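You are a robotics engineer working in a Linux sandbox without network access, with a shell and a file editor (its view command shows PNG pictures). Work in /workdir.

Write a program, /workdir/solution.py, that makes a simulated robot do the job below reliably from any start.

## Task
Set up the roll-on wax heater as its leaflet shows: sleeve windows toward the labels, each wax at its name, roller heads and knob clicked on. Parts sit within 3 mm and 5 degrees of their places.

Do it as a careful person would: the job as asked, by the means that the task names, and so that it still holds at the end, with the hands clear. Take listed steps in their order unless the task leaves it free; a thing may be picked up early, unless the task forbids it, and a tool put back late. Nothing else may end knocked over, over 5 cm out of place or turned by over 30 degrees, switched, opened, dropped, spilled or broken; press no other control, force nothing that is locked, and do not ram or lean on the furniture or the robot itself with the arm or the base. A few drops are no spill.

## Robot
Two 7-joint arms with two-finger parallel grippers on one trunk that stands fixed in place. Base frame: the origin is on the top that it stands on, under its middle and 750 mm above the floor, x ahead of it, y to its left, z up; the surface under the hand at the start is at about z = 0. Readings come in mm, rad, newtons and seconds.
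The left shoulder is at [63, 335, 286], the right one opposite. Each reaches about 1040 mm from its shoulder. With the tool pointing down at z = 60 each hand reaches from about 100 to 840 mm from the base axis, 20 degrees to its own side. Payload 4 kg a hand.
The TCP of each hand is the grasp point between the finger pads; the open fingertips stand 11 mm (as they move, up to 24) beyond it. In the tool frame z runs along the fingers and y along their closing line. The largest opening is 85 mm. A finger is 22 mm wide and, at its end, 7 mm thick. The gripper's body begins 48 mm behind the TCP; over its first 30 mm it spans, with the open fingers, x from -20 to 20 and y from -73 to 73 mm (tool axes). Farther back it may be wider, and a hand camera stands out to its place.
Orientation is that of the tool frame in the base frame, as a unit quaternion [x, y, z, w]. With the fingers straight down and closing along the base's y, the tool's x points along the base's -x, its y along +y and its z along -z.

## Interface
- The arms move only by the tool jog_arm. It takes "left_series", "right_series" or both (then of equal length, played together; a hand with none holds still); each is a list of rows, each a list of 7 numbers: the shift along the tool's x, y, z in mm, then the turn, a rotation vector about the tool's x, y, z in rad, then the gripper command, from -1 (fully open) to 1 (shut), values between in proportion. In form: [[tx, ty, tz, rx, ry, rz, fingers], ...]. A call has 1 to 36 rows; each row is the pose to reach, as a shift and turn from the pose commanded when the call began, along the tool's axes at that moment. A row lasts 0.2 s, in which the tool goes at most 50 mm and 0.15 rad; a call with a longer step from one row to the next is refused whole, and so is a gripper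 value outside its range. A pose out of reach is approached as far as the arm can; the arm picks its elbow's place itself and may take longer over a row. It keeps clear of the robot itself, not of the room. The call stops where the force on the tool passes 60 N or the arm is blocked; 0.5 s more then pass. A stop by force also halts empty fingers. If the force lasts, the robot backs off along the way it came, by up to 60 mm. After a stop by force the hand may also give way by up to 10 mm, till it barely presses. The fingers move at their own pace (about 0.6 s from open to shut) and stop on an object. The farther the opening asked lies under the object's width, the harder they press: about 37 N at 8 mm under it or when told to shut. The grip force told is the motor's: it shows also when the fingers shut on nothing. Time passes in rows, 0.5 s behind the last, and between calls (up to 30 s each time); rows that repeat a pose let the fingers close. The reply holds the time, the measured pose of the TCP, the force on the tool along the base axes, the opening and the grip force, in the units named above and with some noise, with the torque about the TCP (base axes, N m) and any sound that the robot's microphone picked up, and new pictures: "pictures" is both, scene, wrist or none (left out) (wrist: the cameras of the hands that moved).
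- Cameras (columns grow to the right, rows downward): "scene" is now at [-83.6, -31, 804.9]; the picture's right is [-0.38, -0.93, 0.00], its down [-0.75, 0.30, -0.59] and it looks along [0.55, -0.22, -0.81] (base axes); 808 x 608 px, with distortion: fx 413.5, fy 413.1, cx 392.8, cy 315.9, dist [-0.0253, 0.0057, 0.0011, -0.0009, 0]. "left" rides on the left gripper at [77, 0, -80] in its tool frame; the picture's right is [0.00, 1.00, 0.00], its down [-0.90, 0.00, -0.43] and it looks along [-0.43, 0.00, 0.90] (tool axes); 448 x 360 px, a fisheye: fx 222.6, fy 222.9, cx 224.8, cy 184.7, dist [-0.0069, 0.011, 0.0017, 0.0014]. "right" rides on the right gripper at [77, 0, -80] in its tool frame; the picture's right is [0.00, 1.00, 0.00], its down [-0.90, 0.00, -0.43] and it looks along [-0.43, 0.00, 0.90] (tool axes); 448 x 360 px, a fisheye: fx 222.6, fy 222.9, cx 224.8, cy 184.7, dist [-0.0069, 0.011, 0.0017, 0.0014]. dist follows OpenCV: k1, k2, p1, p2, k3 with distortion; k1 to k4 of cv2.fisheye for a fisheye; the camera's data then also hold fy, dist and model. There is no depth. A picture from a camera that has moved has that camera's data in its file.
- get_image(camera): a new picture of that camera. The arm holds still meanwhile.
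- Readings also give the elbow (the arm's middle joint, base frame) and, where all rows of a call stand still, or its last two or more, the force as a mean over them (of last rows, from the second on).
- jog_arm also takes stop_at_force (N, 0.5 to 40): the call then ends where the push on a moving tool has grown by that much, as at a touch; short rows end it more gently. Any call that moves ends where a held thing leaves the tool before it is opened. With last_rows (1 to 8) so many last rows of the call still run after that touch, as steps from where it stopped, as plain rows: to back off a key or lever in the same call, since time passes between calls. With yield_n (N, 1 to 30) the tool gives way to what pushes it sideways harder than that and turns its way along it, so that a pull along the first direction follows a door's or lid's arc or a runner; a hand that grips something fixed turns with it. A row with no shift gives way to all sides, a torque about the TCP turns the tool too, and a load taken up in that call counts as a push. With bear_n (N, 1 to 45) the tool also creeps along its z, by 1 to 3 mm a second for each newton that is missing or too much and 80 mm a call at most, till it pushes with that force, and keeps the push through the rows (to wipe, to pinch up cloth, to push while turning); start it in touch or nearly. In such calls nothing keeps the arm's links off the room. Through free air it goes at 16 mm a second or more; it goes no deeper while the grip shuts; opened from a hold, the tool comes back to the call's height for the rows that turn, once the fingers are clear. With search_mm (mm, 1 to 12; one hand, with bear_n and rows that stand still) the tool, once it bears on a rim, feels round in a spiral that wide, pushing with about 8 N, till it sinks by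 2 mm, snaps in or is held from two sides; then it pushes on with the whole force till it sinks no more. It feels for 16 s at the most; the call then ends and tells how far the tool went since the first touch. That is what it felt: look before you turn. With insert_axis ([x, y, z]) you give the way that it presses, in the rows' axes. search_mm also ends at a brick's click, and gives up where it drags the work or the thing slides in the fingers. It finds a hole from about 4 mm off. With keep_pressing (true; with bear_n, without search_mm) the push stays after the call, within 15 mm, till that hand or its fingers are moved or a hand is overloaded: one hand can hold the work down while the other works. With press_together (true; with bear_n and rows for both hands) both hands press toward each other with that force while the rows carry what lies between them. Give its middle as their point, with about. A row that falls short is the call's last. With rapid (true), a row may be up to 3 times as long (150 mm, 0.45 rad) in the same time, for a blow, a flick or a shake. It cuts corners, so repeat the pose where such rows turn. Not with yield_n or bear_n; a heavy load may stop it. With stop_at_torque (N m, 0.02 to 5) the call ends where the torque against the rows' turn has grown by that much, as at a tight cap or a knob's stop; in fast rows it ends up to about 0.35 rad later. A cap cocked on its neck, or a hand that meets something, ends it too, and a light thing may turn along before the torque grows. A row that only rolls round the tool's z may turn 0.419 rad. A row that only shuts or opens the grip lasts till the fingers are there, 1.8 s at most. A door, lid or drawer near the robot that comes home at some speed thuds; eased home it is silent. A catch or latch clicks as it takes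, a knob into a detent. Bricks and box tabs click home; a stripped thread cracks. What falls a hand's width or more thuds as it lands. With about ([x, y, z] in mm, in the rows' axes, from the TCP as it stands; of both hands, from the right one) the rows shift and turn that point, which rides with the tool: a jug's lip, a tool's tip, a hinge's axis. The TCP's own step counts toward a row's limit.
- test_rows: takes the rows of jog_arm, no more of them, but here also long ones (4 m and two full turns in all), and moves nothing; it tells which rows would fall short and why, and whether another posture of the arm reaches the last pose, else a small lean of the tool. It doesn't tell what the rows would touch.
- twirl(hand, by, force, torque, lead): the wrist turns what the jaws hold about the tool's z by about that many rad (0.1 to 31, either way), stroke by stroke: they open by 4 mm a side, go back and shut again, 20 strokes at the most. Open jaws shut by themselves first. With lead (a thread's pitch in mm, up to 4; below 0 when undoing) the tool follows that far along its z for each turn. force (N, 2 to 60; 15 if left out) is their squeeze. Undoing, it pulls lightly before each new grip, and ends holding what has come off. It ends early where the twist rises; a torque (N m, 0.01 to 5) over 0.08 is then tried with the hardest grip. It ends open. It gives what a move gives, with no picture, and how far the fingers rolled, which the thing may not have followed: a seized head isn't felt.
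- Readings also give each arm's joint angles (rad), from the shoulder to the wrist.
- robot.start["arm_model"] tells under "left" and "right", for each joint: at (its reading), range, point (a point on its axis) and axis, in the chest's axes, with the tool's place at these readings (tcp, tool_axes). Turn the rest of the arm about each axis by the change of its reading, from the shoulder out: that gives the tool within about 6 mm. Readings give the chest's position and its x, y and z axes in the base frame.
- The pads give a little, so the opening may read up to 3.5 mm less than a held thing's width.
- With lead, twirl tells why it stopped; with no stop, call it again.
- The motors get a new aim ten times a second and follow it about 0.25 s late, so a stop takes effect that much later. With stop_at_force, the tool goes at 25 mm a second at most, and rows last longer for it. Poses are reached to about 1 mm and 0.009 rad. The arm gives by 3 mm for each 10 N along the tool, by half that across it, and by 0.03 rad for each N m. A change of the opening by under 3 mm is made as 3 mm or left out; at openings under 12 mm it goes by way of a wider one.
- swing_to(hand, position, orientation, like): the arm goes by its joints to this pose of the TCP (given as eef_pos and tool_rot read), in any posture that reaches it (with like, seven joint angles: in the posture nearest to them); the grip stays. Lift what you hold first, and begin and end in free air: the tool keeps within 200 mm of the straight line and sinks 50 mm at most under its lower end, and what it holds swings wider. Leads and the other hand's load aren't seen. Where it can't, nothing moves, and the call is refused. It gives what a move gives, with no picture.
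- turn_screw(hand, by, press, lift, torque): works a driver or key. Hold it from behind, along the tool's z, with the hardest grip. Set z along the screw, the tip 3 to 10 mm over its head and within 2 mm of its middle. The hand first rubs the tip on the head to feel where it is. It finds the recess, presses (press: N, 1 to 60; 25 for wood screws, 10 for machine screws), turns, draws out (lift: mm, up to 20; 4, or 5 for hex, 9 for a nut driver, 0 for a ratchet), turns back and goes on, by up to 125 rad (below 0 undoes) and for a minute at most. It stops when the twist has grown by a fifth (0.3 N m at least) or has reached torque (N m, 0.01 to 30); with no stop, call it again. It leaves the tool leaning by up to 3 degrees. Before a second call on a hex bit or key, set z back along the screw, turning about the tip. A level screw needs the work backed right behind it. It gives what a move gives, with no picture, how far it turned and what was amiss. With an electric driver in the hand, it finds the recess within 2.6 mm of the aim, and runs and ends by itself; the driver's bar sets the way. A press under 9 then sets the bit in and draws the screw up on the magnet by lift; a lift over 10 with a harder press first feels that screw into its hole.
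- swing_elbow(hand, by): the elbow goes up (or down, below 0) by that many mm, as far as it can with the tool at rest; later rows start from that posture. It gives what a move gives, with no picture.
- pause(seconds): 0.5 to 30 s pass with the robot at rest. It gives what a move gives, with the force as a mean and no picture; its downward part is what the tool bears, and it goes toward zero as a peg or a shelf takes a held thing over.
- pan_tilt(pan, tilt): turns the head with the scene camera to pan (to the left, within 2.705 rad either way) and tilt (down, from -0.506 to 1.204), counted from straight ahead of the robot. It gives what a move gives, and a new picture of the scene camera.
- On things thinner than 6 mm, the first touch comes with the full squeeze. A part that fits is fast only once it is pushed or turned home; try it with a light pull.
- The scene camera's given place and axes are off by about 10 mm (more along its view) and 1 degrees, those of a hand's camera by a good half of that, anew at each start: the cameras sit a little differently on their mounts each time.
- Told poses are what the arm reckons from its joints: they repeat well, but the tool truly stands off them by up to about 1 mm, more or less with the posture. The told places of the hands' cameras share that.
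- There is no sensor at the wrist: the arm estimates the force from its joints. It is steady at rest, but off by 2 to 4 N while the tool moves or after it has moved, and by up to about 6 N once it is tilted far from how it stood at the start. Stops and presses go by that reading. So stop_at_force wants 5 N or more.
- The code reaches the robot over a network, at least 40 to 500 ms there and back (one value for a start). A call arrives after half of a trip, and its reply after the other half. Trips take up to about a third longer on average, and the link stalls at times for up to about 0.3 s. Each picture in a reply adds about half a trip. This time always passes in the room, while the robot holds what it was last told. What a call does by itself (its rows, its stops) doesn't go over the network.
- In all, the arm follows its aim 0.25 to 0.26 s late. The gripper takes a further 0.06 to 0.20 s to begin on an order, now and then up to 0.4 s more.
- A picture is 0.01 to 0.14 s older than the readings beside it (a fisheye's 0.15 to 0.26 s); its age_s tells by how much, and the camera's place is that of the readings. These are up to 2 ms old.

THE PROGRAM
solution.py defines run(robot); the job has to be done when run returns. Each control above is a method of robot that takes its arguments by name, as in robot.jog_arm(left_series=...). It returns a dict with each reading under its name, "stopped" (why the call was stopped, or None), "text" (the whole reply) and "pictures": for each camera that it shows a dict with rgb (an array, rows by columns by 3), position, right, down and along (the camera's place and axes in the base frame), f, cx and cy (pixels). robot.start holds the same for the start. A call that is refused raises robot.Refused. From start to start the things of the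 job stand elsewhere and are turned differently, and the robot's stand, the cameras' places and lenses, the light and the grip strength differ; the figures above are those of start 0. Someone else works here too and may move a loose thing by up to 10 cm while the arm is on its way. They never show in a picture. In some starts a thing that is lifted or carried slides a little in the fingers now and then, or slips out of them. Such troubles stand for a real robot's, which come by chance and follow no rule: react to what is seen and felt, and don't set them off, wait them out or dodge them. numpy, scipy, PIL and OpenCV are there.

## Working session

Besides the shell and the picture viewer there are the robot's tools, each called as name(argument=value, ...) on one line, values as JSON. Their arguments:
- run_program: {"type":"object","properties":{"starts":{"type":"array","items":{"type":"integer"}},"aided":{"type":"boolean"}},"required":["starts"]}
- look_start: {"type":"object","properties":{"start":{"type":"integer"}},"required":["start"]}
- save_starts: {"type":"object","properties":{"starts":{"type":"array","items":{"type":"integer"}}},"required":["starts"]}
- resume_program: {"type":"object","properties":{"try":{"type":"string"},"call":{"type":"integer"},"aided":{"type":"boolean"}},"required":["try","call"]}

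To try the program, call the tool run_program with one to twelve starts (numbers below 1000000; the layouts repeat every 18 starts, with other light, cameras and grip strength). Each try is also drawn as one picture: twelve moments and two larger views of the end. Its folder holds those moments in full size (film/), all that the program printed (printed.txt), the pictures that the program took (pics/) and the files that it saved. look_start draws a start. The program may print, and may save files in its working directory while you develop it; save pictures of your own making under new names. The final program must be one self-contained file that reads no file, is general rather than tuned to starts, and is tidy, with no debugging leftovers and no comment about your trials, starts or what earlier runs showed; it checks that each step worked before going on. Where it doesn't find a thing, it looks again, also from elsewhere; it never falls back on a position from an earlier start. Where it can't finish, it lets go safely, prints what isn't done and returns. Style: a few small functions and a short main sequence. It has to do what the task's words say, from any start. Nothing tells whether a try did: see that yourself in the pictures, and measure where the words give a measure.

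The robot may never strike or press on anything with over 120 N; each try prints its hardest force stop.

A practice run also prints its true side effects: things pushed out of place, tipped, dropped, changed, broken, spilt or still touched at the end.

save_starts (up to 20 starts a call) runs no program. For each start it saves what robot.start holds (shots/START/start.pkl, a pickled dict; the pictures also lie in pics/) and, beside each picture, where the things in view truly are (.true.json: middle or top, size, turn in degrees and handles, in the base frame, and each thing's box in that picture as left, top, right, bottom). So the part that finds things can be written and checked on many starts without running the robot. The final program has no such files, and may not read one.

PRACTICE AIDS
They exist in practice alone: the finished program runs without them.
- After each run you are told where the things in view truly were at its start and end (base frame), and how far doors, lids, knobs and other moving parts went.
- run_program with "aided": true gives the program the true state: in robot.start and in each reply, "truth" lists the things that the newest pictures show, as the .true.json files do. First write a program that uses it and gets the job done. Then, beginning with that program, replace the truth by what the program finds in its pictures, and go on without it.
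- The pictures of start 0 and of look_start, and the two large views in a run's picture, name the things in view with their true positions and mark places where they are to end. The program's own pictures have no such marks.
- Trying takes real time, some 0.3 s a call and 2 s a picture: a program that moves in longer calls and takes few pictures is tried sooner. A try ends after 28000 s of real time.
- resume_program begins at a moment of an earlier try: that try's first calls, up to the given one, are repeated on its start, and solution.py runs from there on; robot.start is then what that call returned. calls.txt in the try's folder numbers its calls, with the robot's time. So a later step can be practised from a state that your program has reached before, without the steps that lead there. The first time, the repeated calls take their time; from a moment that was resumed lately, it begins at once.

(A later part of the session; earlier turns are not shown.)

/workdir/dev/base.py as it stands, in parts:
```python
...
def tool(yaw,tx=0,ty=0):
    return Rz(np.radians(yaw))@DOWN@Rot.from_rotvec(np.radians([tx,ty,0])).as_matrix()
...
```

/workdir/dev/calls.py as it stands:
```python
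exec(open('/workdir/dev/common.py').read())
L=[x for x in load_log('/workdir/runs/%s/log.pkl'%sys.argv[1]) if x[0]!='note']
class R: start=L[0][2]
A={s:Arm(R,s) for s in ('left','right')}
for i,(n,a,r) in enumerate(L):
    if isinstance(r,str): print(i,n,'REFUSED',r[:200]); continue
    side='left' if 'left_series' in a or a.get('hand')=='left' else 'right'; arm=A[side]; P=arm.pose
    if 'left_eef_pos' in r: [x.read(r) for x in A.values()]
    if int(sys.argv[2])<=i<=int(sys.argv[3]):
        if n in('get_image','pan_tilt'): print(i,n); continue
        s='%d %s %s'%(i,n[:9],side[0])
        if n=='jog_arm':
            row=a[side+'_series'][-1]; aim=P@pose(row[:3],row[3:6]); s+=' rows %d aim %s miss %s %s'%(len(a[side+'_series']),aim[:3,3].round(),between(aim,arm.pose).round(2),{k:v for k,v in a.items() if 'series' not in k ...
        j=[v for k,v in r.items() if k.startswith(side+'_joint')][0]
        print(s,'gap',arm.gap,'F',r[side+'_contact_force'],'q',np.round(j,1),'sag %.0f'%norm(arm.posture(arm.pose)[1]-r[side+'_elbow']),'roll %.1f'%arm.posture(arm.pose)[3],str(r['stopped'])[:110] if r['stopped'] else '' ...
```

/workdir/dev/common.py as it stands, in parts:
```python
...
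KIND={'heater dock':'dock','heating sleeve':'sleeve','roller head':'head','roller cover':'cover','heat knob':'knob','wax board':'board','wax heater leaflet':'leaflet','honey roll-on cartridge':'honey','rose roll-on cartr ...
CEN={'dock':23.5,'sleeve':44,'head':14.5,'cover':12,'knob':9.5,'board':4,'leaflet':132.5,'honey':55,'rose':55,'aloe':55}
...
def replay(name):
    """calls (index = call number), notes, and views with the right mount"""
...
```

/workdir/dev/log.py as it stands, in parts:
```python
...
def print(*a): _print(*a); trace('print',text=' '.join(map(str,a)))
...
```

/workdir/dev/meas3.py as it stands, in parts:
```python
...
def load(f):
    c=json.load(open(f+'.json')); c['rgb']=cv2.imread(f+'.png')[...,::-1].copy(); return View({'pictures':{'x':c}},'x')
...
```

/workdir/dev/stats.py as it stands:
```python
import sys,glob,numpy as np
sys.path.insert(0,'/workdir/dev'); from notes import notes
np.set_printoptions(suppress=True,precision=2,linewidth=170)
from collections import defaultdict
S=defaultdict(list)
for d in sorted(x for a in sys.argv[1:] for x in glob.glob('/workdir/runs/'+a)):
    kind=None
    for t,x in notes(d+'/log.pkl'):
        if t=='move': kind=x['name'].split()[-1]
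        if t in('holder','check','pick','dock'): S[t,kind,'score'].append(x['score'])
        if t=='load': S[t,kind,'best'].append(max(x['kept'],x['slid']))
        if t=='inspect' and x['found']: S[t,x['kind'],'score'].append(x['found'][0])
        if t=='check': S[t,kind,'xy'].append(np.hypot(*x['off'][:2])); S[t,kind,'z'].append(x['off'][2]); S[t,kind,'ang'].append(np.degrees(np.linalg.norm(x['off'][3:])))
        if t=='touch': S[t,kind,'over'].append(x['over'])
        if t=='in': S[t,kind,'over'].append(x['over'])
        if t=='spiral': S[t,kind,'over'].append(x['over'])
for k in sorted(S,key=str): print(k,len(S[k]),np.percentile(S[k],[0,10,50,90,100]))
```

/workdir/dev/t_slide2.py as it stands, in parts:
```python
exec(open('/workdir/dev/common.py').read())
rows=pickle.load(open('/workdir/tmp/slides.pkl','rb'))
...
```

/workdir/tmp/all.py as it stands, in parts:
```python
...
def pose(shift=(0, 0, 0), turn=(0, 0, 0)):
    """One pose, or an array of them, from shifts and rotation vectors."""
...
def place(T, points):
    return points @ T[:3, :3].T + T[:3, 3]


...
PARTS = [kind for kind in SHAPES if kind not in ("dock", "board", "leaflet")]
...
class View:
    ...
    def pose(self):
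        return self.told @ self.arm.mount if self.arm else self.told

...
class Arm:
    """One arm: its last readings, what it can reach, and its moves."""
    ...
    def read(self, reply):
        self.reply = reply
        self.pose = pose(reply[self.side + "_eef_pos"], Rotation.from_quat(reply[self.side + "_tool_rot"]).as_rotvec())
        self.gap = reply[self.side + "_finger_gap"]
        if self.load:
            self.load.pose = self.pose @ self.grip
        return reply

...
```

run_program(starts=[7,8,15,16,12,17,23,28], aided=true)

```text
start 7: the program ran to its end; ended at 1291 s after 513 calls; force stops 0; side effects: none; picture: runs/016_start7/film.png
truly, at the start (base frame, mm): heater dock middle [355.0, -281.0, 32.0], turned -45.0 degrees; heating sleeve middle [54.0, -157.0, 52.0], turned -15.0 degrees; honey roll-on cartridge middle [603.0, -453.0, 63.0], turned 149.0 degrees; roller cover middle [117.0, -209.0, 20.0], turned -45.0 degrees; heating sleeve middle [85.0, -89.0, 52.0], turned 122.0 degrees; rose roll-on cartridge middle [379.0, -668.0, 55.0], turned -105.0 degrees; roller cover middle [166.0, -159.0, 20.0], turned -45.0 degrees; heating sleeve middle [180.0, 30.0, 47.0], turned -10.0 degrees; aloe roll-on cartridge middle [592.0, -673.0, 13.0], turned 10.0 degrees; roller cover middle [216.0, -110.0, 20.0], turned -45.0 degrees; roller head middle [368.0, -511.0, 20.0], turned 142.0 degrees; roller head middle [477.0, -470.0, 23.0], turned -45.0 degrees; roller head middle [527.0, -421.0, 23.0], turned -45.0 degrees; heat knob middle [158.0, -255.0, 18.0], turned 0.0 degrees; wax heater leaflet middle [505.0, -156.0, 133.0], turned -51.0 degrees; wax board middle [325.0, -311.0, 4.0], turned -45.0 degrees
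truly, at the end (base frame, mm): heater dock middle [356.0, -282.0, 32.0], turned -45.0 degrees; heating sleeve middle [407.0, -322.0, 68.0], turned -45.0 degrees; honey roll-on cartridge middle [288.0, -202.0, 89.0], turned -45.0 degrees; roller cover middle [407.0, -322.0, 160.0], turned 135.0 degrees; heating sleeve middle [348.0, -261.0, 68.0], turned -45.0 degrees; rose roll-on cartridge middle [348.0, -261.0, 89.0], turned -45.0 degrees; roller cover middle [348.0, -262.0, 160.0], turned -45.0 degrees; heating sleeve middle [288.0, -202.0, 68.0], turned -45.0 degrees; aloe roll-on cartridge middle [407.0, -322.0, 89.0], turned 135.0 degrees; roller cover middle [288.0, -202.0, 160.0], turned 135.0 degrees; roller head middle [348.0, -261.0, 151.0], turned 135.0 degrees; roller head middle [407.0, -322.0, 151.0], turned -45.0 degrees; roller head middle [288.0, -202.0, 151.0], turned -45.0 degrees; heat knob middle [449.0, -369.0, 54.0], turned -114.0 degrees
The heater is set up.

start 8: the program ran to its end; ended at 1448 s after 605 calls; force stops 0; side effects: none; picture: runs/016_start8/film.png
truly, at the start (base frame, mm): heater dock middle [355.0, -281.0, 32.0], turned -45.0 degrees; heating sleeve middle [-5.0, -229.0, 44.0], turned 10.0 degrees; honey roll-on cartridge middle [684.0, -587.0, 25.0], turned -62.0 degrees; roller cover middle [249.0, -337.0, 20.0], turned 18.0 degrees; heating sleeve middle [58.0, -103.0, 52.0], turned 72.0 degrees; rose roll-on cartridge middle [401.0, -638.0, 25.0], turned -149.0 degrees; roller cover middle [173.0, -124.0, 20.0], turned 90.0 degrees; heating sleeve middle [105.0, 22.0, 51.0], turned 77.0 degrees; aloe roll-on cartridge middle [281.0, -504.0, 13.0], turned 106.0 degrees; roller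 cover middle [260.0, -107.0, 20.0], turned -135.0 degrees; roller head middle [428.0, -520.0, 23.0], turned -45.0 degrees; roller head middle [477.0, -470.0, 23.0], turned -45.0 degrees; roller head middle [527.0, -421.0, 23.0], turned -45.0 degrees; heat knob middle [183.0, -298.0, 18.0], turned -111.0 degrees; wax heater leaflet middle [502.0, -149.0, 133.0], turned -44.0 degrees; practice nail stick middle [670.0, 62.0, 4.0], turned -125.0 degrees
truly, at the end (base frame, mm): heater dock middle [355.0, -281.0, 32.0], turned -45.0 degrees; heating sleeve middle [406.0, -322.0, 68.0], turned -45.0 degrees; honey roll-on cartridge middle [286.0, -201.0, 89.0], turned 135.0 degrees; roller cover middle [407.0, -322.0, 160.0], turned -45.0 degrees; heating sleeve middle [286.0, -201.0, 68.0], turned -45.0 degrees; rose roll-on cartridge middle [346.0, -261.0, 89.0], turned -45.0 degrees; roller cover middle [287.0, -201.0, 160.0], turned -45.0 degrees; heating sleeve middle [346.0, -261.0, 68.0], turned -45.0 degrees; aloe roll-on cartridge middle [407.0, -322.0, 89.0], turned -45.0 degrees; roller cover middle [347.0, -261.0, 160.0], turned 135.0 degrees; roller head middle [346.0, -261.0, 150.0], turned -45.0 degrees; roller head middle [407.0, -322.0, 151.0], turned -45.0 degrees; roller head middle [286.0, -201.0, 151.0], turned -45.0 degrees; heat knob middle [449.0, -369.0, 54.0], turned 171.0 degrees
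knob: the knob is not where it was
aloe sleeve: the right arm finds no free way
The heater is set up.

start 15: the program ran to its end; ended at 1114 s after 469 calls; force stops 0; side effects: none; picture: runs/016_start15/film.png
truly, at the start (base frame, mm): heater dock middle [461.0, -246.0, 32.0], turned -45.0 degrees; heating sleeve middle [136.0, -154.0, 49.0], turned 54.0 degrees; honey roll-on cartridge middle [436.0, -384.0, 63.0], turned 76.0 degrees; roller cover middle [354.0, -357.0, 18.0], turned -152.0 degrees; heating sleeve middle [173.0, -38.0, 52.0], turned -164.0 degrees; rose roll-on cartridge middle [476.0, -590.0, 55.0], turned -114.0 degrees; roller cover middle [229.0, -157.0, 20.0], turned -73.0 degrees; heating sleeve middle [296.0, 52.0, 47.0], turned 106.0 degrees; aloe roll-on cartridge middle [716.0, -526.0, 63.0], turned -18.0 degrees; roller cover middle [353.0, -73.0, 20.0], turned -155.0 degrees; roller head middle [534.0, -484.0, 23.0], turned -45.0 degrees; roller head middle [571.0, -429.0, 23.0], turned 30.0 degrees; roller head middle [689.0, -409.0, 23.0], turned 48.0 degrees; heat knob middle [251.0, -248.0, 15.0], turned -166.0 degrees; wax heater leaflet middle [604.0, -103.0, 133.0], turned -45.0 degrees; wax board middle [431.0, -276.0, 4.0], turned -45.0 degrees
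truly, at the end (base frame, mm): heater dock middle [462.0, -246.0, 32.0], turned -45.0 degrees; heating sleeve middle [515.0, -286.0, 68.0], turned -45.0 degrees; honey roll-on cartridge middle [393.0, -166.0, 89.0], turned 135.0 degrees; roller cover middle [393.0, -166.0, 160.0], turned -45.0 degrees; heating sleeve middle [454.0, -226.0, 68.0], turned -45.0 degrees; rose roll-on cartridge middle [453.0, -226.0, 89.0], turned -45.0 degrees; roller cover middle [454.0, -226.0, 160.0], turned -46.0 degrees; heating sleeve middle [393.0, -166.0, 68.0], turned -45.0 degrees; aloe roll-on cartridge middle [515.0, -286.0, 89.0], turned -45.0 degrees; roller cover middle [515.0, -286.0, 160.0], turned 135.0 degrees; roller head middle [515.0, -286.0, 151.0], turned -45.0 degrees; roller head middle [454.0, -226.0, 151.0], turned -45.0 degrees; roller head middle [393.0, -166.0, 150.0], turned -45.0 degrees; heat knob middle [556.0, -333.0, 54.0], turned 124.0 degrees
The heater is set up.

start 16: the program ran to its end; ended at 1199 s after 456 calls; force stops 0; side effects: none; picture: runs/016_start16/film.png
truly, at the start (base frame, mm): heater dock middle [508.0, -289.0, 32.0], turned 140.0 degrees; heating sleeve middle [193.0, -151.0, 52.0], turned 153.0 degrees; honey roll-on cartridge middle [755.0, -373.0, 15.0], turned -11.0 degrees; roller cover middle [258.0, -209.0, 20.0], turned -45.0 degrees; heating sleeve middle [237.0, -81.0, 52.0], turned -45.0 degrees; rose roll-on cartridge middle [519.0, -598.0, 55.0], turned -103.0 degrees; roller cover middle [392.0, -341.0, 20.0], turned 77.0 degrees; heating sleeve middle [350.0, 119.0, 44.0], turned 27.0 degrees; aloe roll-on cartridge middle [798.0, -514.0, 63.0], turned 34.0 degrees; roller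 cover middle [375.0, -100.0, 20.0], turned -163.0 degrees; roller head middle [537.0, -491.0, 23.0], turned -138.0 degrees; roller head middle [634.0, -498.0, 23.0], turned -137.0 degrees; roller head middle [668.0, -421.0, 23.0], turned -45.0 degrees; heat knob middle [315.0, -238.0, 18.0], turned -118.0 degrees; wax heater leaflet middle [640.0, -138.0, 133.0], turned -45.0 degrees; wax board middle [467.0, -311.0, 4.0], turned -45.0 degrees
truly, at the end (base frame, mm): heater dock middle [510.0, -289.0, 32.0], turned 140.0 degrees; heating sleeve middle [455.0, -253.0, 68.0], turned 140.0 degrees; honey roll-on cartridge middle [586.0, -363.0, 89.0], turned -40.0 degrees; roller cover middle [456.0, -253.0, 160.0], turned 140.0 degrees; heating sleeve middle [521.0, -308.0, 68.0], turned 140.0 degrees; rose roll-on cartridge middle [521.0, -308.0, 89.0], turned -40.0 degrees; roller cover middle [586.0, -362.0, 160.0], turned 140.0 degrees; heating sleeve middle [585.0, -363.0, 68.0], turned 140.0 degrees; aloe roll-on cartridge middle [456.0, -253.0, 89.0], turned -40.0 degrees; roller cover middle [521.0, -309.0, 160.0], turned 140.0 degrees; roller head middle [521.0, -308.0, 150.0], turned -40.0 degrees; roller head middle [586.0, -363.0, 150.0], turned 140.0 degrees; roller head middle [456.0, -253.0, 150.0], turned -40.0 degrees; heat knob middle [409.0, -210.0, 54.0], turned -58.0 degrees
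The heater is set up.

start 12: the program ran to its end; ended at 1022 s after 456 calls; force stops 0; side effects: none; picture: runs/016_start12/film.png
truly, at the start (base frame, mm): heater dock middle [426.0, -211.0, 32.0], turned -45.0 degrees; heating sleeve middle [114.0, -63.0, 52.0], turned -45.0 degrees; honey roll-on cartridge middle [690.0, -446.0, 63.0], turned 111.0 degrees; roller cover middle [229.0, -52.0, 20.0], turned -41.0 degrees; heating sleeve middle [117.0, 45.0, 49.0], turned -19.0 degrees; rose roll-on cartridge middle [502.0, -622.0, 55.0], turned 78.0 degrees; roller cover middle [327.0, -264.0, 20.0], turned 4.0 degrees; heating sleeve middle [268.0, 57.0, 49.0], turned 23.0 degrees; aloe roll-on cartridge middle [426.0, -387.0, 63.0], turned -11.0 degrees; roller cover middle [286.0, -39.0, 20.0], turned -45.0 degrees; roller head middle [491.0, -443.0, 23.0], turned -99.0 degrees; roller head middle [535.0, -386.0, 23.0], turned 144.0 degrees; roller head middle [625.0, -351.0, 23.0], turned -33.0 degrees; heat knob middle [246.0, -182.0, 18.0], turned -66.0 degrees; wax heater leaflet middle [549.0, -75.0, 133.0], turned -43.0 degrees; practice nail stick middle [741.0, 133.0, 4.0], turned -125.0 degrees
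truly, at the end (base frame, mm): heater dock middle [427.0, -211.0, 32.0], turned -45.0 degrees; heating sleeve middle [418.0, -191.0, 68.0], turned -45.0 degrees; honey roll-on cartridge middle [358.0, -131.0, 89.0], turned -45.0 degrees; roller cover middle [358.0, -131.0, 160.0], turned -45.0 degrees; heating sleeve middle [478.0, -251.0, 68.0], turned -45.0 degrees; rose roll-on cartridge middle [418.0, -192.0, 89.0], turned 135.0 degrees; roller cover middle [478.0, -251.0, 160.0], turned 135.0 degrees; heating sleeve middle [358.0, -131.0, 68.0], turned -45.0 degrees; aloe roll-on cartridge middle [477.0, -251.0, 89.0], turned -45.0 degrees; roller cover middle [419.0, -192.0, 160.0], turned 135.0 degrees; roller head middle [418.0, -192.0, 150.0], turned 135.0 degrees; roller head middle [477.0, -251.0, 150.0], turned 135.0 degrees; roller head middle [358.0, -131.0, 151.0], turned 135.0 degrees; heat knob middle [520.0, -298.0, 54.0], turned 14.0 degrees
honey cartridge: the honey slipped out of the fingers
The heater is set up.

start 17: the program ran to its end; ended at 1142 s after 483 calls; force stops 0; side effects: none; picture: runs/016_start17/film.png
truly, at the start (base frame, mm): heater dock middle [496.0, -281.0, 32.0], turned -45.0 degrees; heating sleeve middle [249.0, -144.0, 52.0], turned 135.0 degrees; honey roll-on cartridge middle [738.0, -456.0, 63.0], turned 140.0 degrees; roller cover middle [272.0, -75.0, 20.0], turned 63.0 degrees; heating sleeve middle [190.0, -21.0, 49.0], turned 122.0 degrees; rose roll-on cartridge middle [459.0, -677.0, 55.0], turned 93.0 degrees; roller cover middle [371.0, -336.0, 20.0], turned -148.0 degrees; heating sleeve middle [437.0, 91.0, 44.0], turned -118.0 degrees; aloe roll-on cartridge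 middle [729.0, -534.0, 63.0], turned -148.0 degrees; roller cover middle [357.0, -110.0, 20.0], turned -45.0 degrees; roller head middle [530.0, -489.0, 23.0], turned -142.0 degrees; roller head middle [619.0, -470.0, 23.0], turned -45.0 degrees; roller head middle [668.0, -421.0, 23.0], turned -45.0 degrees; heat knob middle [336.0, -265.0, 18.0], turned -45.0 degrees; wax heater leaflet middle [679.0, -185.0, 133.0], turned -43.0 degrees; wax board middle [467.0, -311.0, 4.0], turned -45.0 degrees
truly, at the end (base frame, mm): heater dock middle [498.0, -281.0, 32.0], turned -45.0 degrees; heating sleeve middle [430.0, -202.0, 68.0], turned -45.0 degrees; honey roll-on cartridge middle [430.0, -202.0, 89.0], turned 135.0 degrees; roller cover middle [491.0, -261.0, 160.0], turned -45.0 degrees; heating sleeve middle [490.0, -261.0, 68.0], turned -45.0 degrees; rose roll-on cartridge middle [490.0, -261.0, 89.0], turned 135.0 degrees; roller cover middle [550.0, -323.0, 160.0], turned 135.0 degrees; heating sleeve middle [550.0, -322.0, 68.0], turned -45.0 degrees; aloe roll-on cartridge middle [551.0, -323.0, 89.0], turned 135.0 degrees; roller cover middle [431.0, -202.0, 160.0], turned 135.0 degrees; roller head middle [430.0, -202.0, 151.0], turned 135.0 degrees; roller head middle [551.0, -323.0, 151.0], turned -45.0 degrees; roller head middle [490.0, -261.0, 151.0], turned -45.0 degrees; heat knob middle [592.0, -369.0, 54.0], turned 152.0 degrees
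honey sleeve: the sleeve slipped out of the fingers
The heater is set up.

start 23: the program ran to its end; ended at 1963 s after 722 calls; force stops 0; side effects: none; picture: runs/016_start23/film.png
truly, at the start (base frame, mm): heater dock middle [426.0, -211.0, 32.0], turned -45.0 degrees; heating sleeve middle [93.0, -182.0, 44.0], turned 14.0 degrees; honey roll-on cartridge middle [461.0, -379.0, 63.0], turned 148.0 degrees; roller cover middle [202.0, -102.0, 20.0], turned -101.0 degrees; heating sleeve middle [57.0, 70.0, 19.0], turned -129.0 degrees; rose roll-on cartridge middle [613.0, -614.0, 55.0], turned -83.0 degrees; roller cover middle [340.0, -319.0, 20.0], turned 98.0 degrees; heating sleeve middle [190.0, 90.0, 52.0], turned -92.0 degrees; aloe roll-on cartridge middle [758.0, -358.0, 13.0], turned -20.0 degrees; roller cover middle [315.0, -28.0, 20.0], turned -77.0 degrees; roller head middle [473.0, -476.0, 20.0], turned 152.0 degrees; roller head middle [599.0, -401.0, 23.0], turned -142.0 degrees; roller head middle [632.0, -338.0, 23.0], turned 144.0 degrees; heat knob middle [296.0, -203.0, 18.0], turned -124.0 degrees; wax heater leaflet middle [550.0, -47.0, 133.0], turned -46.0 degrees; client towel middle [844.0, -564.0, 29.0], its own corners [[809.0, -664.0, 3.0], [843.0, -532.0, 3.0], [919.0, -433.0, 3.0], [788.0, -654.0, 29.0]], 19% lying open
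truly, at the end (base frame, mm): heater dock middle [427.0, -210.0, 32.0], turned -45.0 degrees; heating sleeve middle [418.0, -191.0, 68.0], turned -45.0 degrees; honey roll-on cartridge middle [358.0, -130.0, 89.0], turned -44.0 degrees; roller cover middle [418.0, -190.0, 160.0], turned 136.0 degrees; heating sleeve middle [479.0, -251.0, 68.0], turned -44.0 degrees; rose roll-on cartridge middle [418.0, -191.0, 89.0], turned -44.0 degrees; roller cover middle [479.0, -251.0, 160.0], turned 135.0 degrees; heating sleeve middle [358.0, -130.0, 68.0], turned -45.0 degrees; aloe roll-on cartridge middle [479.0, -251.0, 89.0], turned -44.0 degrees; roller cover middle [358.0, -130.0, 160.0], turned 135.0 degrees; roller head middle [418.0, -191.0, 151.0], turned 135.0 degrees; roller head middle [358.0, -130.0, 150.0], turned 135.0 degrees; roller head middle [479.0, -251.0, 151.0], turned 136.0 degrees; heat knob middle [520.0, -298.0, 54.0], turned -80.0 degrees
rose cover: the rose cover does not go in
The heater is set up.

start 28: the program ran to its end; ended at 1768 s after 639 calls; force stops 0; side effects: none; picture: runs/016_start28/film.png
truly, at the start (base frame, mm): heater dock middle [496.0, 281.0, 32.0], turned -135.0 degrees; heating sleeve middle [591.0, 566.0, 52.0], turned -70.0 degrees; honey roll-on cartridge middle [276.0, 63.0, 63.0], turned 1.0 degrees; roller cover middle [550.0, 501.0, 20.0], turned 12.0 degrees; heating sleeve middle [697.0, 541.0, 52.0], turned -135.0 degrees; rose roll-on cartridge middle [81.0, 165.0, 25.0], turned 145.0 degrees; roller cover middle [619.0, 470.0, 20.0], turned -135.0 degrees; heating sleeve middle [838.0, 370.0, 44.0], turned -85.0 degrees; aloe roll-on cartridge middle [210.0, -55.0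, 13.0], turned 166.0 degrees; roller cover middle [668.0, 421.0, 20.0], turned -135.0 degrees; roller head middle [349.0, 267.0, 23.0], turned -134.0 degrees; roller head middle [308.0, 159.0, 23.0], turned -135.0 degrees; roller head middle [366.0, 50.0, 20.0], turned 146.0 degrees; heat knob middle [453.0, 422.0, 18.0], turned 104.0 degrees; wax board middle [467.0, 311.0, 4.0], turned -135.0 degrees; wax heater leaflet middle [645.0, 151.0, 133.0], turned -138.0 degrees
truly, at the end (base frame, mm): heater dock middle [497.0, 282.0, 32.0], turned -135.0 degrees; heating sleeve middle [578.0, 350.0, 68.0], turned -135.0 degrees; honey roll-on cartridge middle [578.0, 350.0, 89.0], turned 45.0 degrees; roller cover middle [456.0, 230.0, 160.0], turned 45.0 degrees; heating sleeve middle [517.0, 291.0, 68.0], turned -135.0 degrees; rose roll-on cartridge middle [517.0, 290.0, 89.0], turned 45.0 degrees; roller cover middle [579.0, 351.0, 160.0], turned -135.0 degrees; heating sleeve middle [456.0, 230.0, 68.0], turned -135.0 degrees; aloe roll-on cartridge middle [456.0, 230.0, 89.0], turned -135.0 degrees; roller cover middle [518.0, 290.0, 160.0], turned -135.0 degrees; roller head middle [517.0, 290.0, 150.0], turned 45.0 degrees; roller head middle [578.0, 350.0, 151.0], turned 45.0 degrees; roller head middle [456.0, 230.0, 151.0], turned -135.0 degrees; heat knob middle [410.0, 188.0, 54.0], turned 23.0 degrees; gel polish bottle middle [552.0, -358.0, 171.0], turned 139.0 degrees; gel polish bottle middle [599.0, -405.0, 171.0], turned 131.0 degrees
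No click was heard from the knob, but it sits at its depth.
aloe cartridge: the aloe is not where it was
aloe roller head: the hands have no way to take the head
aloe roller head: the hands have no way to take the head
The heater is set up.
```

```bash
cd /workdir; cp -r src tmp/src_016; python3 dev/notes.py 016_start28 30 85 | grep -v '^   ' | cut -c1-190; python3 dev/calls.py 016_start28 52 72 | cut -c1-250; cat runs/016_start28/calls.txt | tail -5; ls runs/016_start28
```

```text
46 stock things=
53 inspect kind=knob lost=False found=0.70 [453.2 421.5   8.1] y8 t0
53 move name=knob side=left cost=3.43 seats=True skew=0 grip=[-0.   0.  28.2] y105 t180 end=[408.3 187.9  44.1] y-75 t0 part=[453.2 421.5   8.1] y8 t0
55 pick n=58 score=0.66 off=[0.2 -0.1 -0.1 | -0.0 0.0 0.0]
58 shut gap=29.60 off=[0.3 -0.4 0.4 | -0.0 0.0 -0.2]
61 load n=42 kept=0.65 slid=0.66 off=[-0.6 0.0 -0.3 | 0.0 -0.0 -0.0]
61 holder n=159 first=0.74 score=0.74 off=[0.2 0.2 -0.0 | -0.0 0.0 -0.1]
64 load n=41 kept=0.60 slid=0.60 off=[0.1 0.1 0.2 | 0.0 -0.0 0.0]
64 holder n=140 first=0.72 score=0.72 off=[0.2 0.3 -0.0 | -0.0 0.0 -0.0]
67 touch over=1.35 off=[0.2 -0.0 -1.3 | -0.1 -0.2 -0.1]
68 press force=26 z=73.10 clicked=False
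69 press force=40 z=67.90 clicked=False
70 load n=40 kept=0.18 slid=0.59 off=[-0.9 0.0 -4.7 | 0.0 0.9 -0.0]
70 in over=0.45 clicked=False
74 top over=-0.69
75 press force=30 z=87.30 clicked=False
76 press force=40 z=87.30 clicked=False
77 press force=40 z=87.30 clicked=False
82 dock n=570 score=0.72 off=[-0.2 0.4 0.0 | -0.0 0.0 -0.0]
82 check score=0.62 off=[0.2 -0.1 0.6 | -0.1 -0.1 -1.4]
82 print text=No click was heard from the knob, but it sits at its depth.
52 swing_elb l gap 85.1 F [-0.8, -0.3, -2.7] q [-0.1  0.5  0.4  1.8 -0.4  1.  -1. ] sag 52 roll 1.3  
53 get_image
54 jog_arm l rows 11 aim [453. 421.  86.] miss [-0.49 -0.56  0.26  0.   -0.   -0.01]  gap 50.5 F [-0.3, 0.7, 0.1] q [ 0.1  0.6  0.4  2.  -0.4  0.7 -1.4] sag 61 roll 1.8  
55 get_image
56 jog_arm l rows 3 aim [453. 421.  76.] miss [ 0.56  0.38 -0.42 -0.    0.    0.  ]  gap 50.5 F [-0.5, 0.6, 0.0] q [ 0.1  0.6  0.4  2.  -0.4  0.7 -1.4] sag 61 roll 1.7  
57 jog_arm l rows 11 aim [453. 421.  36.] miss [ 0.2  -0.53  0.68 -0.    0.   -0.  ] {'stop_at_force': 9} gap 50.5 F [-0.6, -0.3, -0.5] q [ 0.   0.7  0.4  2.  -0.4  0.5 -1.3] sag 58 roll 1.8  
58 jog_arm l rows 1 aim [453. 421.  36.] miss [ 0.05  0.13 -0.3  -0.    0.    0.  ]  gap 29.6 F [-0.7, -0.4, -0.3] q [ 0.   0.7  0.4  2.  -0.4  0.5 -1.3] sag 58 roll 1.8  
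59 jog_arm l rows 3 aim [453. 421.  61.] miss [-0.25  0.33 -0.1   0.    0.    0.  ]  gap 29.6 F [-0.7, -0.6, -2.9] q [ 0.   0.6  0.4  2.  -0.4  0.6 -1.4] sag 61 roll 1.8  
60 jog_arm l rows 25 aim [408. 188. 128.] miss [-0.54  0.42  0.73  0.    0.   -0.  ]  gap 29.6 F [-0.6, -0.5, -1.7] q [ 0.5  0.4  0.1  2.  -0.   0.7 -0.9] sag 5 roll 0.9  
61 get_image
62 jog_arm l rows 8 aim [409. 188.  97.] miss [-0.46 -0.23  0.29 -0.   -0.01 -0.  ] {'stop_at_force': 9} gap 29.6 F [0.0, 0.4, 0.6] q [ 0.4  0.5  0.1  2.  -0.1  0.6 -0.8] sag 5 roll 0.9  
63 jog_arm l rows 3 aim [409. 188.  97.] miss [0.05 0.29 0.19 0.01 0.   0.01]  gap 29.6 F [-0.2, -0.7, -0.8] q [ 0.4  0.5  0.1  2.  -0.1  0.6 -0.8] sag 6 roll 0.9  
64 get_image
65 jog_arm l rows 3 aim [409. 188.  88.] miss [ 0.25 -0.12 -0.55 -0.01  0.   -0.  ] {'stop_at_force': 9} gap 29.6 F [-0.2, -0.7, -0.3] q [ 0.4  0.5  0.1  2.1 -0.1  0.6 -0.8] sag 5 roll 0.9  
66 jog_arm l rows 3 aim [409. 188.  88.] miss [ 0.13 -0.3   0.25 -0.   -0.   -0.  ]  gap 29.6 F [0.2, 0.3, -1.3] q [ 0.4  0.5  0.1  2.  -0.1  0.6 -0.8] sag 4 roll 0.9  
67 jog_arm l rows 12 aim [409. 188.  64.] miss [ 0.21 -0.05 -9.35 -0.   -0.   -0.  ] {'stop_at_force': 8} gap 29.6 F [-0.3, 0.0, -0.2] q [ 0.4  0.5  0.1  2.1 -0.1  0.6 -0.8] sag 5 roll 0.9 stopped in row 10 (left hand): the force on the tool changed 
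68 jog_arm l rows 23 aim [409. 188.  44.] miss [ -0.31   0.42 -28.93   0.01   0.01  -0.  ] {'stop_at_force': 26} gap 29.6 F [-1.2, 1.1, 1.1] q [ 0.4  0.5  0.1  2.1 -0.1  0.6 -0.8] sag 6 roll 0.9 stopped in row 11 (left hand): the force on the tool ch
69 jog_arm l rows 30 aim [409. 187.  34.] miss [  0.53  -0.93 -33.46  -0.01  -0.     0.  ] {'stop_at_force': 40} gap 29.6 F [-1.6, 2.1, 0.5] q [ 0.4  0.5  0.1  2.1 -0.1  0.5 -0.8] sag 6 roll 0.9 stopped in row 19 (left hand): the force on the tool ch
70 get_image
71 jog_arm l rows 1 aim [409. 188.  68.] miss [ 0. -0.  0. -0.  0.  0.]  gap 50.5 F [-0.6, 1.5, 0.3] q [ 0.4  0.5  0.1  2.1 -0.1  0.5 -0.8] sag 6 roll 0.9  snap
72 jog_arm l rows 4 aim [409. 188. 118.] miss [ 0.03  0.69 -0.   -0.    0.   -0.  ]  gap 50.5 F [-0.1, 0.8, -1.7] q [ 0.5  0.4  0.1  2.  -0.1  0.7 -0.9] sag 6 roll 0.9  
635 1755.4 s get_image
636 1758.3 s jog_arm
637 1758.7 s get_image
638 1760.9 s jog_arm
639 1768.2 s swing_to
calls.txt
film
film.png
log.pkl
pics
printed.txt
solution.py
```

```bash
cd /workdir && python3 dev/notes.py 016_start28 430 560 inspect,move,print,search,down,check | grep -v '^   ' | cut -c1-220; python3 dev/notes.py 016_start28 46 46 | cut -c1-100; python3 dev/notes.py 016_start8 100 200 inspect,move,print,search,down | cut -c1-220;  python3 dev/notes.py 016_start23 590 680 | cut -c1-170
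```

```text
435 search kind=head left=2 things=
440 inspect kind=head lost=False found=0.56 [592.7 334.1  61.2] y44 t94
440 print text=aloe roller head: the hands have no way to take the head
444 check score=0.65 off=[-0.1 2.3 0.0 | 1.6 -0.4 -0.1]
444 inspect kind=head lost=False found=None
449 inspect kind=head lost=False found=0.57 [530.5 272.1  58. ] y44 t95
449 print text=aloe roller head: the hands have no way to take the head
452 check score=0.69 off=[-0.1 2.7 -0.0 | 1.6 -0.4 0.2]
452 inspect kind=head lost=False found=None
456 search kind=head left=3 things=
468 inspect kind=head lost=False found=None
476 inspect kind=head lost=False found=None
486 search kind=head left=2 things=
497 inspect kind=head lost=False found=None
515 search kind=head left=1 things=
522 inspect kind=head lost=False found=0.58 [363.8  52.4   6.7] y145 t11
522 move name=aloe roller head side=left cost=4.40 seats=True skew=0 grip=[ 5.1  0.  25.1] y180 t165 end=[456.2 229.7 136.2] y-135 t0 part=[363.8  52.4   6.7] y145 t11
545 check score=0.58 off=[0.7 -0.7 0.4 | 0.2 -1.4 -0.3]
552 inspect kind=cover lost=False found=0.68 [619.  470.    8.2] y45 t0
552 move name=honey cover side=left cost=4.01 seats=True skew=0 grip=[-0.  -0.  25.3] y-90 t180 end=[577.1 349.8 148.4] y45 t0 part=[619.  470.    8.2] y45 t0
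46 stock things=
   dock 0.69 [496. 281.   8.] yaw -135 tilt 0
   leaflet 1.00 [580. 215.   0.] yaw -138 tilt 0
   sleeve 0.74 [838. 369.   1.] yaw -85 tilt 0
   aloe 0.74 [223.  -1.  13.] yaw 166 tilt 90
   sleeve 0.74 [591. 565.   9.] yaw -70 tilt 0
   knob 0.72 [453. 422.  10.] yaw 7 tilt 4
   sleeve 0.71 [697. 540.  10.] yaw -135 tilt 0
   honey 0.71 [276.  63.   8.] yaw 1 tilt 0
   cover 0.69 [618. 471.   8.] yaw 45 tilt 3
   cover 0.69 [668. 420.   8.] yaw 45 tilt 1
   rose 0.63 [126. 134.  25.] yaw 130 tilt 90
   cover 0.62 [550. 502.   7.] yaw 12 tilt 3
   head 0.60 [307. 159.  10.] yaw 46 tilt 5
   head 0.59 [349. 268.   9.] yaw 46 tilt 4
   board 0.65 [467. 311.  -1.] yaw 45 tilt 0 mount=[ 4.8 -1.5 -5.6] y0 t0
114 inspect kind=sleeve lost=False found=0.77 [  58.1 -102.8    8.4] y72 t0
114 move name=honey sleeve side=right cost=3.78 seats=True skew=0 grip=[ 3.5 -0.  84.9] y-0 t165 end=[ 286.5 -201.5   24. ] y-45 t0 part=[  58.1 -102.8    8.4] y72 t0
142 inspect kind=sleeve lost=False found=0.70 [112.6  15.7   8.5] y76 t14
142 move name=rose sleeve side=right cost=5.00 seats=True skew=0 grip=[ 9.7 -0.  80.1] y-0 t165 end=[ 346.8 -261.7   24. ] y-45 t0 part=[112.6  15.7   8.5] y76 t14
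168 inspect kind=sleeve lost=False found=0.72 [  -4.9 -228.5    0.1] y10 t0
168 move name=aloe sleeve side=right cost=7.62 seats=False skew=0.20 grip=[27.2 -0.  87.7] y-0 t120 end=[ 584.1 -504.3    8. ] y-135 t0 part=[  -4.9 -228.5    0.1] y10 t0
168 print text=aloe sleeve: the right arm finds no free way
173 inspect kind=sleeve lost=False found=0.71 [  -5.1 -228.5    0.2] y10 t0
173 move name=aloe sleeve side=right cost=7.62 seats=False skew=0.20 grip=[27.2 -0.  87.7] y-0 t120 end=[ 584.1 -504.3    8. ] y-135 t0 part=[  -5.1 -228.5    0.2] y10 t0
189 down touched=True off=[-1.5 -0.4 -1.1 | 0.0 -0.0 0.3]
198 inspect kind=sleeve lost=False found=0.79 [ 583.6 -505.4    8.5] y-136 t0
198 move name=aloe sleeve side=right cost=2.97 seats=True skew=0 grip=[ 0.  -0.  85.4] y-0 t180 end=[ 406.6 -322.    24.1] y-45 t0 part=[ 583.6 -505.4    8.5] y-136 t0
592 inspect kind=cover lost=False found=0.66 [ 201.8 -101.8    7.7] y79 t0
592 move name=rose cover side=right cost=3.47 seats=True skew=0 grip=[ 4.4 -0.  28.4] y-0 t165 end=[ 418.7 -189.1  147.6] y-45 t0 part=[ 201.8 -101.8    7.7] y79 t0
594 pick n=64 score=0.45 off=[0.2 -0.6 -0.0 | 0.0 0.2 0.0]
597 shut gap=32.00 off=[0.6 0.6 0.6 | -0.4 0.0 -0.4]
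601 load n=46 kept=0.46 slid=0.54 off=[-0.7 0.3 1.3 | 0.0 -1.4 0.1]
601 holder n=110 first=0.57 score=0.57 off=[0.3 0.4 -0.0 | -0.0 -0.0 -0.1]
604 load n=45 kept=0.53 slid=0.54 off=[-0.4 0.0 -0.2 | 0.0 0.0 0.0]
604 holder n=66 first=0.49 score=0.49 off=[0.3 -0.0 0.0 | -0.0 -0.0 -0.0]
607 touch over=9.44 off=[-2.4 -0.8 -9.1 | 0.3 -0.1 -0.2]
608 spiral over=9.24 off=[-3.9 -0.4 -8.6 | 0.3 0.0 -1.2] why=
609 load n=46 kept=0.58 slid=0.58 off=[-0.3 -0.0 -0.1 | -0.0 0.1 0.0]
609 in over=9.35 clicked=False
612 load n=46 kept=0.51 slid=0.51 off=[0.2 0.1 0.2 | 0.0 0.0 0.0]
612 holder n=91 first=0.58 score=0.58 off=[-0.1 0.4 -0.0 | -0.0 0.0 0.2]
615 load n=46 kept=0.53 slid=0.53 off=[-0.0 -0.0 -0.0 | -0.0 -0.0 -0.0]
615 holder n=68 first=0.51 score=0.51 off=[0.0 0.1 -0.0 | -0.0 0.0 0.1]
618 touch over=8.96 off=[-1.6 -0.8 -8.8 | 0.0 -0.1 -0.1]
619 spiral over=8.66 off=[-1.9 -0.4 -8.5 | 0.3 -0.1 0.0] why=
621 load n=47 kept=0.61 slid=0.61 off=[-0.4 -0.1 -0.5 | -0.0 -0.1 -0.0]
621 in over=9.25 clicked=False
624 load n=46 kept=0.46 slid=0.50 off=[0.2 -0.1 0.3 | -0.0 0.1 -0.0]
624 holder n=86 first=0.48 score=0.48 off=[0.4 0.3 -0.0 | 0.0 0.0 0.1]
627 load n=46 kept=0.54 slid=0.57 off=[0.2 -0.1 0.0 | -0.0 -0.1 -0.0]
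627 holder n=66 first=0.50 score=0.50 off=[0.1 0.2 -0.0 | 0.0 -0.0 -0.1]
630 touch over=9.33 off=[-1.9 -0.8 -9.1 | -0.0 -0.0 0.2]
631 spiral over=9.53 off=[2.6 -1.3 -10.4 | 0.5 -0.8 -0.2] why=
632 load n=46 kept=0.61 slid=0.62 off=[-0.2 0.1 -0.3 | -0.0 -0.2 0.0]
632 in over=10.02 clicked=False
635 load n=46 kept=0.49 slid=0.52 off=[0.1 0.1 0.2 | 0.0 0.1 0.0]
635 holder n=80 first=0.47 score=0.47 off=[0.4 0.5 -0.0 | -0.0 0.0 0.1]
638 load n=46 kept=0.53 slid=0.54 off=[0.2 0.0 0.2 | -0.0 0.1 0.0]
638 holder n=64 first=0.50 score=0.50 off=[0.3 0.4 -0.0 | -0.0 0.0 0.0]
641 touch over=9.15 off=[-2.3 -0.0 -8.9 | 0.2 -0.1 0.1]
642 spiral over=9.45 off=[-1.1 -5.6 -9.5 | 0.0 -0.7 -1.1] why=
643 load n=47 kept=0.59 slid=0.58 off=[-0.4 -0.1 -0.2 | -0.0 0.0 -0.0]
643 in over=9.82 clicked=False
645 print text=rose cover: the rose cover does not go in
648 load n=46 kept=0.53 slid=0.57 off=[0.0 0.0 0.2 | 0.0 0.2 -0.0]
651 down touched=True off=[0.2 -0.5 0.2 | -0.1 -0.0 -0.3]
656 dock n=297 score=0.61 off=[0.7 -0.0 -0.0 | -0.0 0.0 -0.1]
656 check score=0.60 off=[-0.1 0.9 -0.5 | -0.3 -0.7 0.2]
662 inspect kind=cover lost=False found=0.66 [ 605.1 -429.9    7.9] y-134 t0
662 move name=rose cover side=right cost=3.47 seats=True skew=0 grip=[-4.4  0.  28.4] y180 t165 end=[ 419.2 -189.6  147.6] y-45 t0 part=[ 605.1 -429.9    7.9] y-134 t0
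664 pick n=64 score=0.52 off=[1.0 -0.0 0.1 | -0.0 0.1 -0.7]
667 shut gap=32.00 off=[0.0 0.4 -0.5 | 0.1 -0.4 -0.1]
670 load n=46 kept=0.41 slid=0.52 off=[0.8 0.0 0.8 | -0.0 -1.5 -0.0]
670 holder n=104 first=0.56 score=0.56 off=[-0.7 1.4 -0.0 | -0.0 -0.0 -0.4]
673 load n=46 kept=0.49 slid=0.49 off=[0.2 -0.1 0.1 | -0.0 0.0 -0.0]
673 holder n=67 first=0.44 score=0.44 off=[-0.2 1.2 -0.0 | -0.0 0.0 0.1]
676 touch over=0.25 off=[-0.3 1.0 -0.2 | -0.2 -0.4 -0.1]
677 load n=46 kept=0.52 slid=0.53 off=[0.2 -0.1 0.2 | -0.0 0.1 -0.0]
677 in over=0.01 clicked=False
```

```bash
cd /workdir && python3 dev/stats.py '016*' | grep -E "spiral|touch|'in'|holder|check.*score|inspect.*head" | cut -c1-120; cat > dev/t_touch.py <<'EOF'
exec(open('/workdir/dev/common.py').read())
# true offset between the held part and its holder at the last look before each touch
for r in sorted(x[14:] for a in sys.argv[2:] for x in glob.glob('/workdir/runs/'+a)):
    calls,N,V,arms=replay(r); out=[]
    for t,d in N:
        if t=='move': name=d['name']; what=name.split()[-1]; wax=name.split()[0]
        if t=='touch' and what==sys.argv[1]: last=d; sp=None
        if t=='spiral' and what==sys.argv[1]: sp=d['over']
        if t=='holder' and what==sys.argv[1]: hc=d['call']
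        if t=='in' and what==sys.argv[1]:
            v=V[hc]; hk,lk={'cartridge':('sleeve',wax),'head':(wax,'head'),'cover':('head','cover')}[what]
            tl=min((t for t in v.truth if KIND.get(t['name'])==lk),key=lambda t:norm(t['centre']-v.tool[:3,3]))
            th=min((t for t in v.truth if KIND.get(t['name'])==hk),key=lambda t:norm((np.array(t['centre'])-tl['centre'])[:2]))
            a=Arm.__new__(Arm); a.side=v.arm.side; a.load=None; a.read(calls[last['call']][2]); rel=inv(v.tool)@pose(tl['centre'])
            e=pose(turn=-np.radians(th['yaw'])*Z)[:3,:3]@((a.pose@rel)[:3,3]-th['centre'])
            out.append('%s(%.1f %.1f|%.0f t%s/%s) %.0f%s'%(wax[0],e[0],e[1],(tl['yaw']-th['yaw']+90)%180-90,tl.get('tilt'),th.get('tilt'),last['over'],'' if sp is None else '>%.0f'%sp))
    print(r,'  '.join(out))
EOF
python3 dev/t_touch.py cover '016*'; python3 -c "
exec(open('/workdir/dev/common.py').read())
calls,N,V,arms=replay('016_start23'); print([t for t in V[604].truth if 'cover' in t['name']][0]); print(calls[608][2]['text'][:900])"
```

```text
('check', 'cartridge', 'score') 26 [0.63 0.66 0.71 0.75 0.77]
('check', 'cover', 'score') 57 [0.54 0.57 0.62 0.71 0.74]
('check', 'head', 'score') 26 [0.57 0.6  0.66 0.7  0.72]
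('check', 'knob', 'score') 8 [0.62 0.64 0.69 0.72 0.72]
('check', 'sleeve', 'score') 24 [0.75 0.79 0.81 0.84 0.85]
('holder', 'cartridge', 'score') 48 [0.51 0.59 0.67 0.73 0.79]
('holder', 'cover', 'score') 56 [0.42 0.48 0.56 0.67 0.73]
('holder', 'head', 'score') 48 [0.38 0.56 0.6  0.66 0.67]
('holder', 'knob', 'score') 16 [0.56 0.61 0.72 0.74 0.78]
('holder', 'sleeve', 'score') 48 [0.42 0.64 0.78 0.84 0.87]
('in', 'cartridge', 'over') 24 [-2.63 -0.62 -0.1   0.39  0.95]
('in', 'cover', 'over') 28 [-0.88 -0.7  -0.15  9.28 10.02]
('in', 'head', 'over') 24 [-4.52 -1.19 -0.51 -0.03  0.23]
('in', 'knob', 'over') 8 [-1.4  -0.36  0.86  2.69  3.1 ]
('in', 'sleeve', 'over') 24 [-0.34 -0.02  0.32  0.5   0.82]
('inspect', 'head', 'score') 26 [0.53 0.56 0.67 0.7  0.73]
('spiral', 'cartridge', 'over') 14 [-2.61 -0.39 -0.06  0.95  4.6 ]
('spiral', 'cover', 'over') 5 [-0.8   2.98  9.24  9.5   9.53]
('spiral', 'sleeve', 'over') 11 [-0.16 -0.06  0.26  0.69  0.73]
('touch', 'cartridge', 'over') 24 [-0.82 -0.37 76.29 78.18 78.88]
('touch', 'cover', 'over') 28 [-0.96 -0.75  0.1   9.16  9.44]
('touch', 'head', 'over') 24 [4.76 5.28 6.15 7.02 8.45]
('touch', 'knob', 'over') 8 [1.11 1.27 1.82 2.21 2.26]
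('touch', 'sleeve', 'over') 24 [-0.32 -0.11  0.72 20.36 20.64]
016_start12 h(-0.0 -1.0|0 t0/1) 1  r(0.6 -1.0|0 t1/0) -0  a(-0.3 -0.1|0 t3/0) 1
016_start15 h(-0.3 0.2|0 t0/0) 2  r(-0.2 0.4|-1 t2/1) -0  a(0.9 0.8|1 t0/0) 1
016_start16 h(0.2 -1.6|0 t0/0) -1  r(1.0 -0.1|0 t0/0) -1  a(-0.4 0.4|0 t0/0) -0
016_start17 h(0.4 -1.1|0 t1/1) -0  r(1.4 0.8|0 t0/1) -1  a(1.8 0.7|-1 t2/0) 9>-1
016_start23 h(0.3 -0.8|0 t0/0) 0  r(-1.2 -1.2|0 t2/1) 9>9  r(-1.8 -1.4|0 t1/1) 9>9  r(-1.9 -1.8|0 t1/1) 9>10  r(-1.9 -0.4|0 t2/1) 9>9  r(-0.1 -0.7|-1 t2/0) 0  a(-1.3 -2.1|0 t2/1) -1
016_start28 h(0.7 0.1|0 t3/0) 1  r(1.0 -0.1|0 t0/0) -1  a(-0.2 -0.0|0 t1/0) -0
016_start7 h(0.2 -0.2|1 t1/0) -0  r(-0.0 0.6|0 t4/0) 1  a(2.1 0.3|-1 t0/0) -1
016_start8 h(0.6 0.7|0 t1/1) 0  r(0.4 0.4|0 t1/0) 0  a(1.8 0.3|0 t3/0) 0
{'name': 'roller cover', 'centre': [419.0, -191.0, 192.0], 'size': [56.0, 32.0, 24.0], 'yaw': 135.0, 'tilt': 2, 'foot_top_z': [179.0, 205.0]}
time: 1675.4
left_eef_pos: [359.9, 529.9, 415.8]
left_tool_rot: [0.956, 0.294, -0.001, 0.001]
left_contact_force: [1.4, -1.4, 0.1]
left_mean force: [1.3, -1.4, 0.17]
left_wrist_torque: [0.21, 0.15, 0.07]
left_finger_gap: 85.2
left_gripper_force: 0.0
left_joint angles: [-0.497, 0.11, 0.112, 1.393, -0.014, 1.641, 0.01]
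left_elbow: [98.9, 357.0, 704.0]
right_eef_pos: [421.9, -191.1, 186.1]
right_tool_rot: [0.922, -0.369, -0.109, -0.047]
right_contact_force: [1.2, 1.9, 11.7]
right_mean force: [-0.78, 3.2, 9.94]
right_wrist_torque: [-0.55, 0.03, -0.11]
right_finger_gap: 32.0
right_gripper_force: 36.5
right_joint angles: [0.442, 0.417, 0.326, 1.798, -0.354, 1.122, -0.712]
right_elbow: [218.0, -262.0, 670.1]
right joints allow a turn about the tool's z of: [3.142, -5.411]
the right tool went since the first touch: [-1.8, 0.9, 0.1]
chest position: [-0.1, -0.0, 285.9]
chest axes: [[1.0, 0.0, 0.00
```

```bash
cd /workdir && cat > dev/t_miss.py <<'EOF'
exec(open('/workdir/dev/common.py').read())
# which true parts the first stock misses, and its ghosts
for r in sorted(x[14:] for a in sys.argv[1:] for x in glob.glob('/workdir/runs/'+a)):
    L=[];
    with open('/workdir/runs/%s/log.pkl'%r,'rb') as h:
        while True:
            n,a,d=pickle.load(h)
            if n=='note' and a=='stock': st=d; break
            if n!='note' and isinstance(d,dict): L+=d.get('truth') or []
    tr={(t['name'],tuple(np.round(np.array(t['centre'])/30))):t for t in L if KIND.get(t['name']) in PARTS}.values()
    seen=[(k,s,place(T,CEN[k]*Z)) for k,s,T in st['things'] if k in PARTS]
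    miss=['%s%s t%s'%(KIND[t['name']],t['centre'],t.get('tilt')) for t in tr if not any(k==KIND[t['name']] and norm(c-t['centre'])<15 for k,s,c in seen)]
    ghost=['%s%s %.2f'%(k,c.round(),s) for k,s,c in seen if not any(k==KIND[t['name']] and norm(c-t['centre'])<15 for t in tr)]
    print(r,'MISS',miss,'GHOST',ghost)
EOF
python3 dev/t_miss.py '01[56]*'
```

```text
015_start1 MISS [] GHOST []
015_start13 MISS [] GHOST []
015_start15 MISS [] GHOST []
015_start16 MISS [] GHOST []
015_start4 MISS [] GHOST []
015_start6 MISS [] GHOST []
015_start7 MISS ['cover[216.0, -110.0, 20.0] t0'] GHOST ['sleeve[ 443. -370.   27.] 0.61']
015_start8 MISS [] GHOST []
016_start12 MISS [] GHOST []
016_start15 MISS [] GHOST []
016_start16 MISS [] GHOST ['sleeve[1066.   33.   21.] 0.45']
016_start17 MISS [] GHOST ['sleeve[ 182. -720.    5.] 0.46']
016_start23 MISS [] GHOST []
016_start28 MISS ['head[366.0, 50.0, 20.0] t11'] GHOST []
016_start7 MISS [] GHOST []
016_start8 MISS [] GHOST []
```

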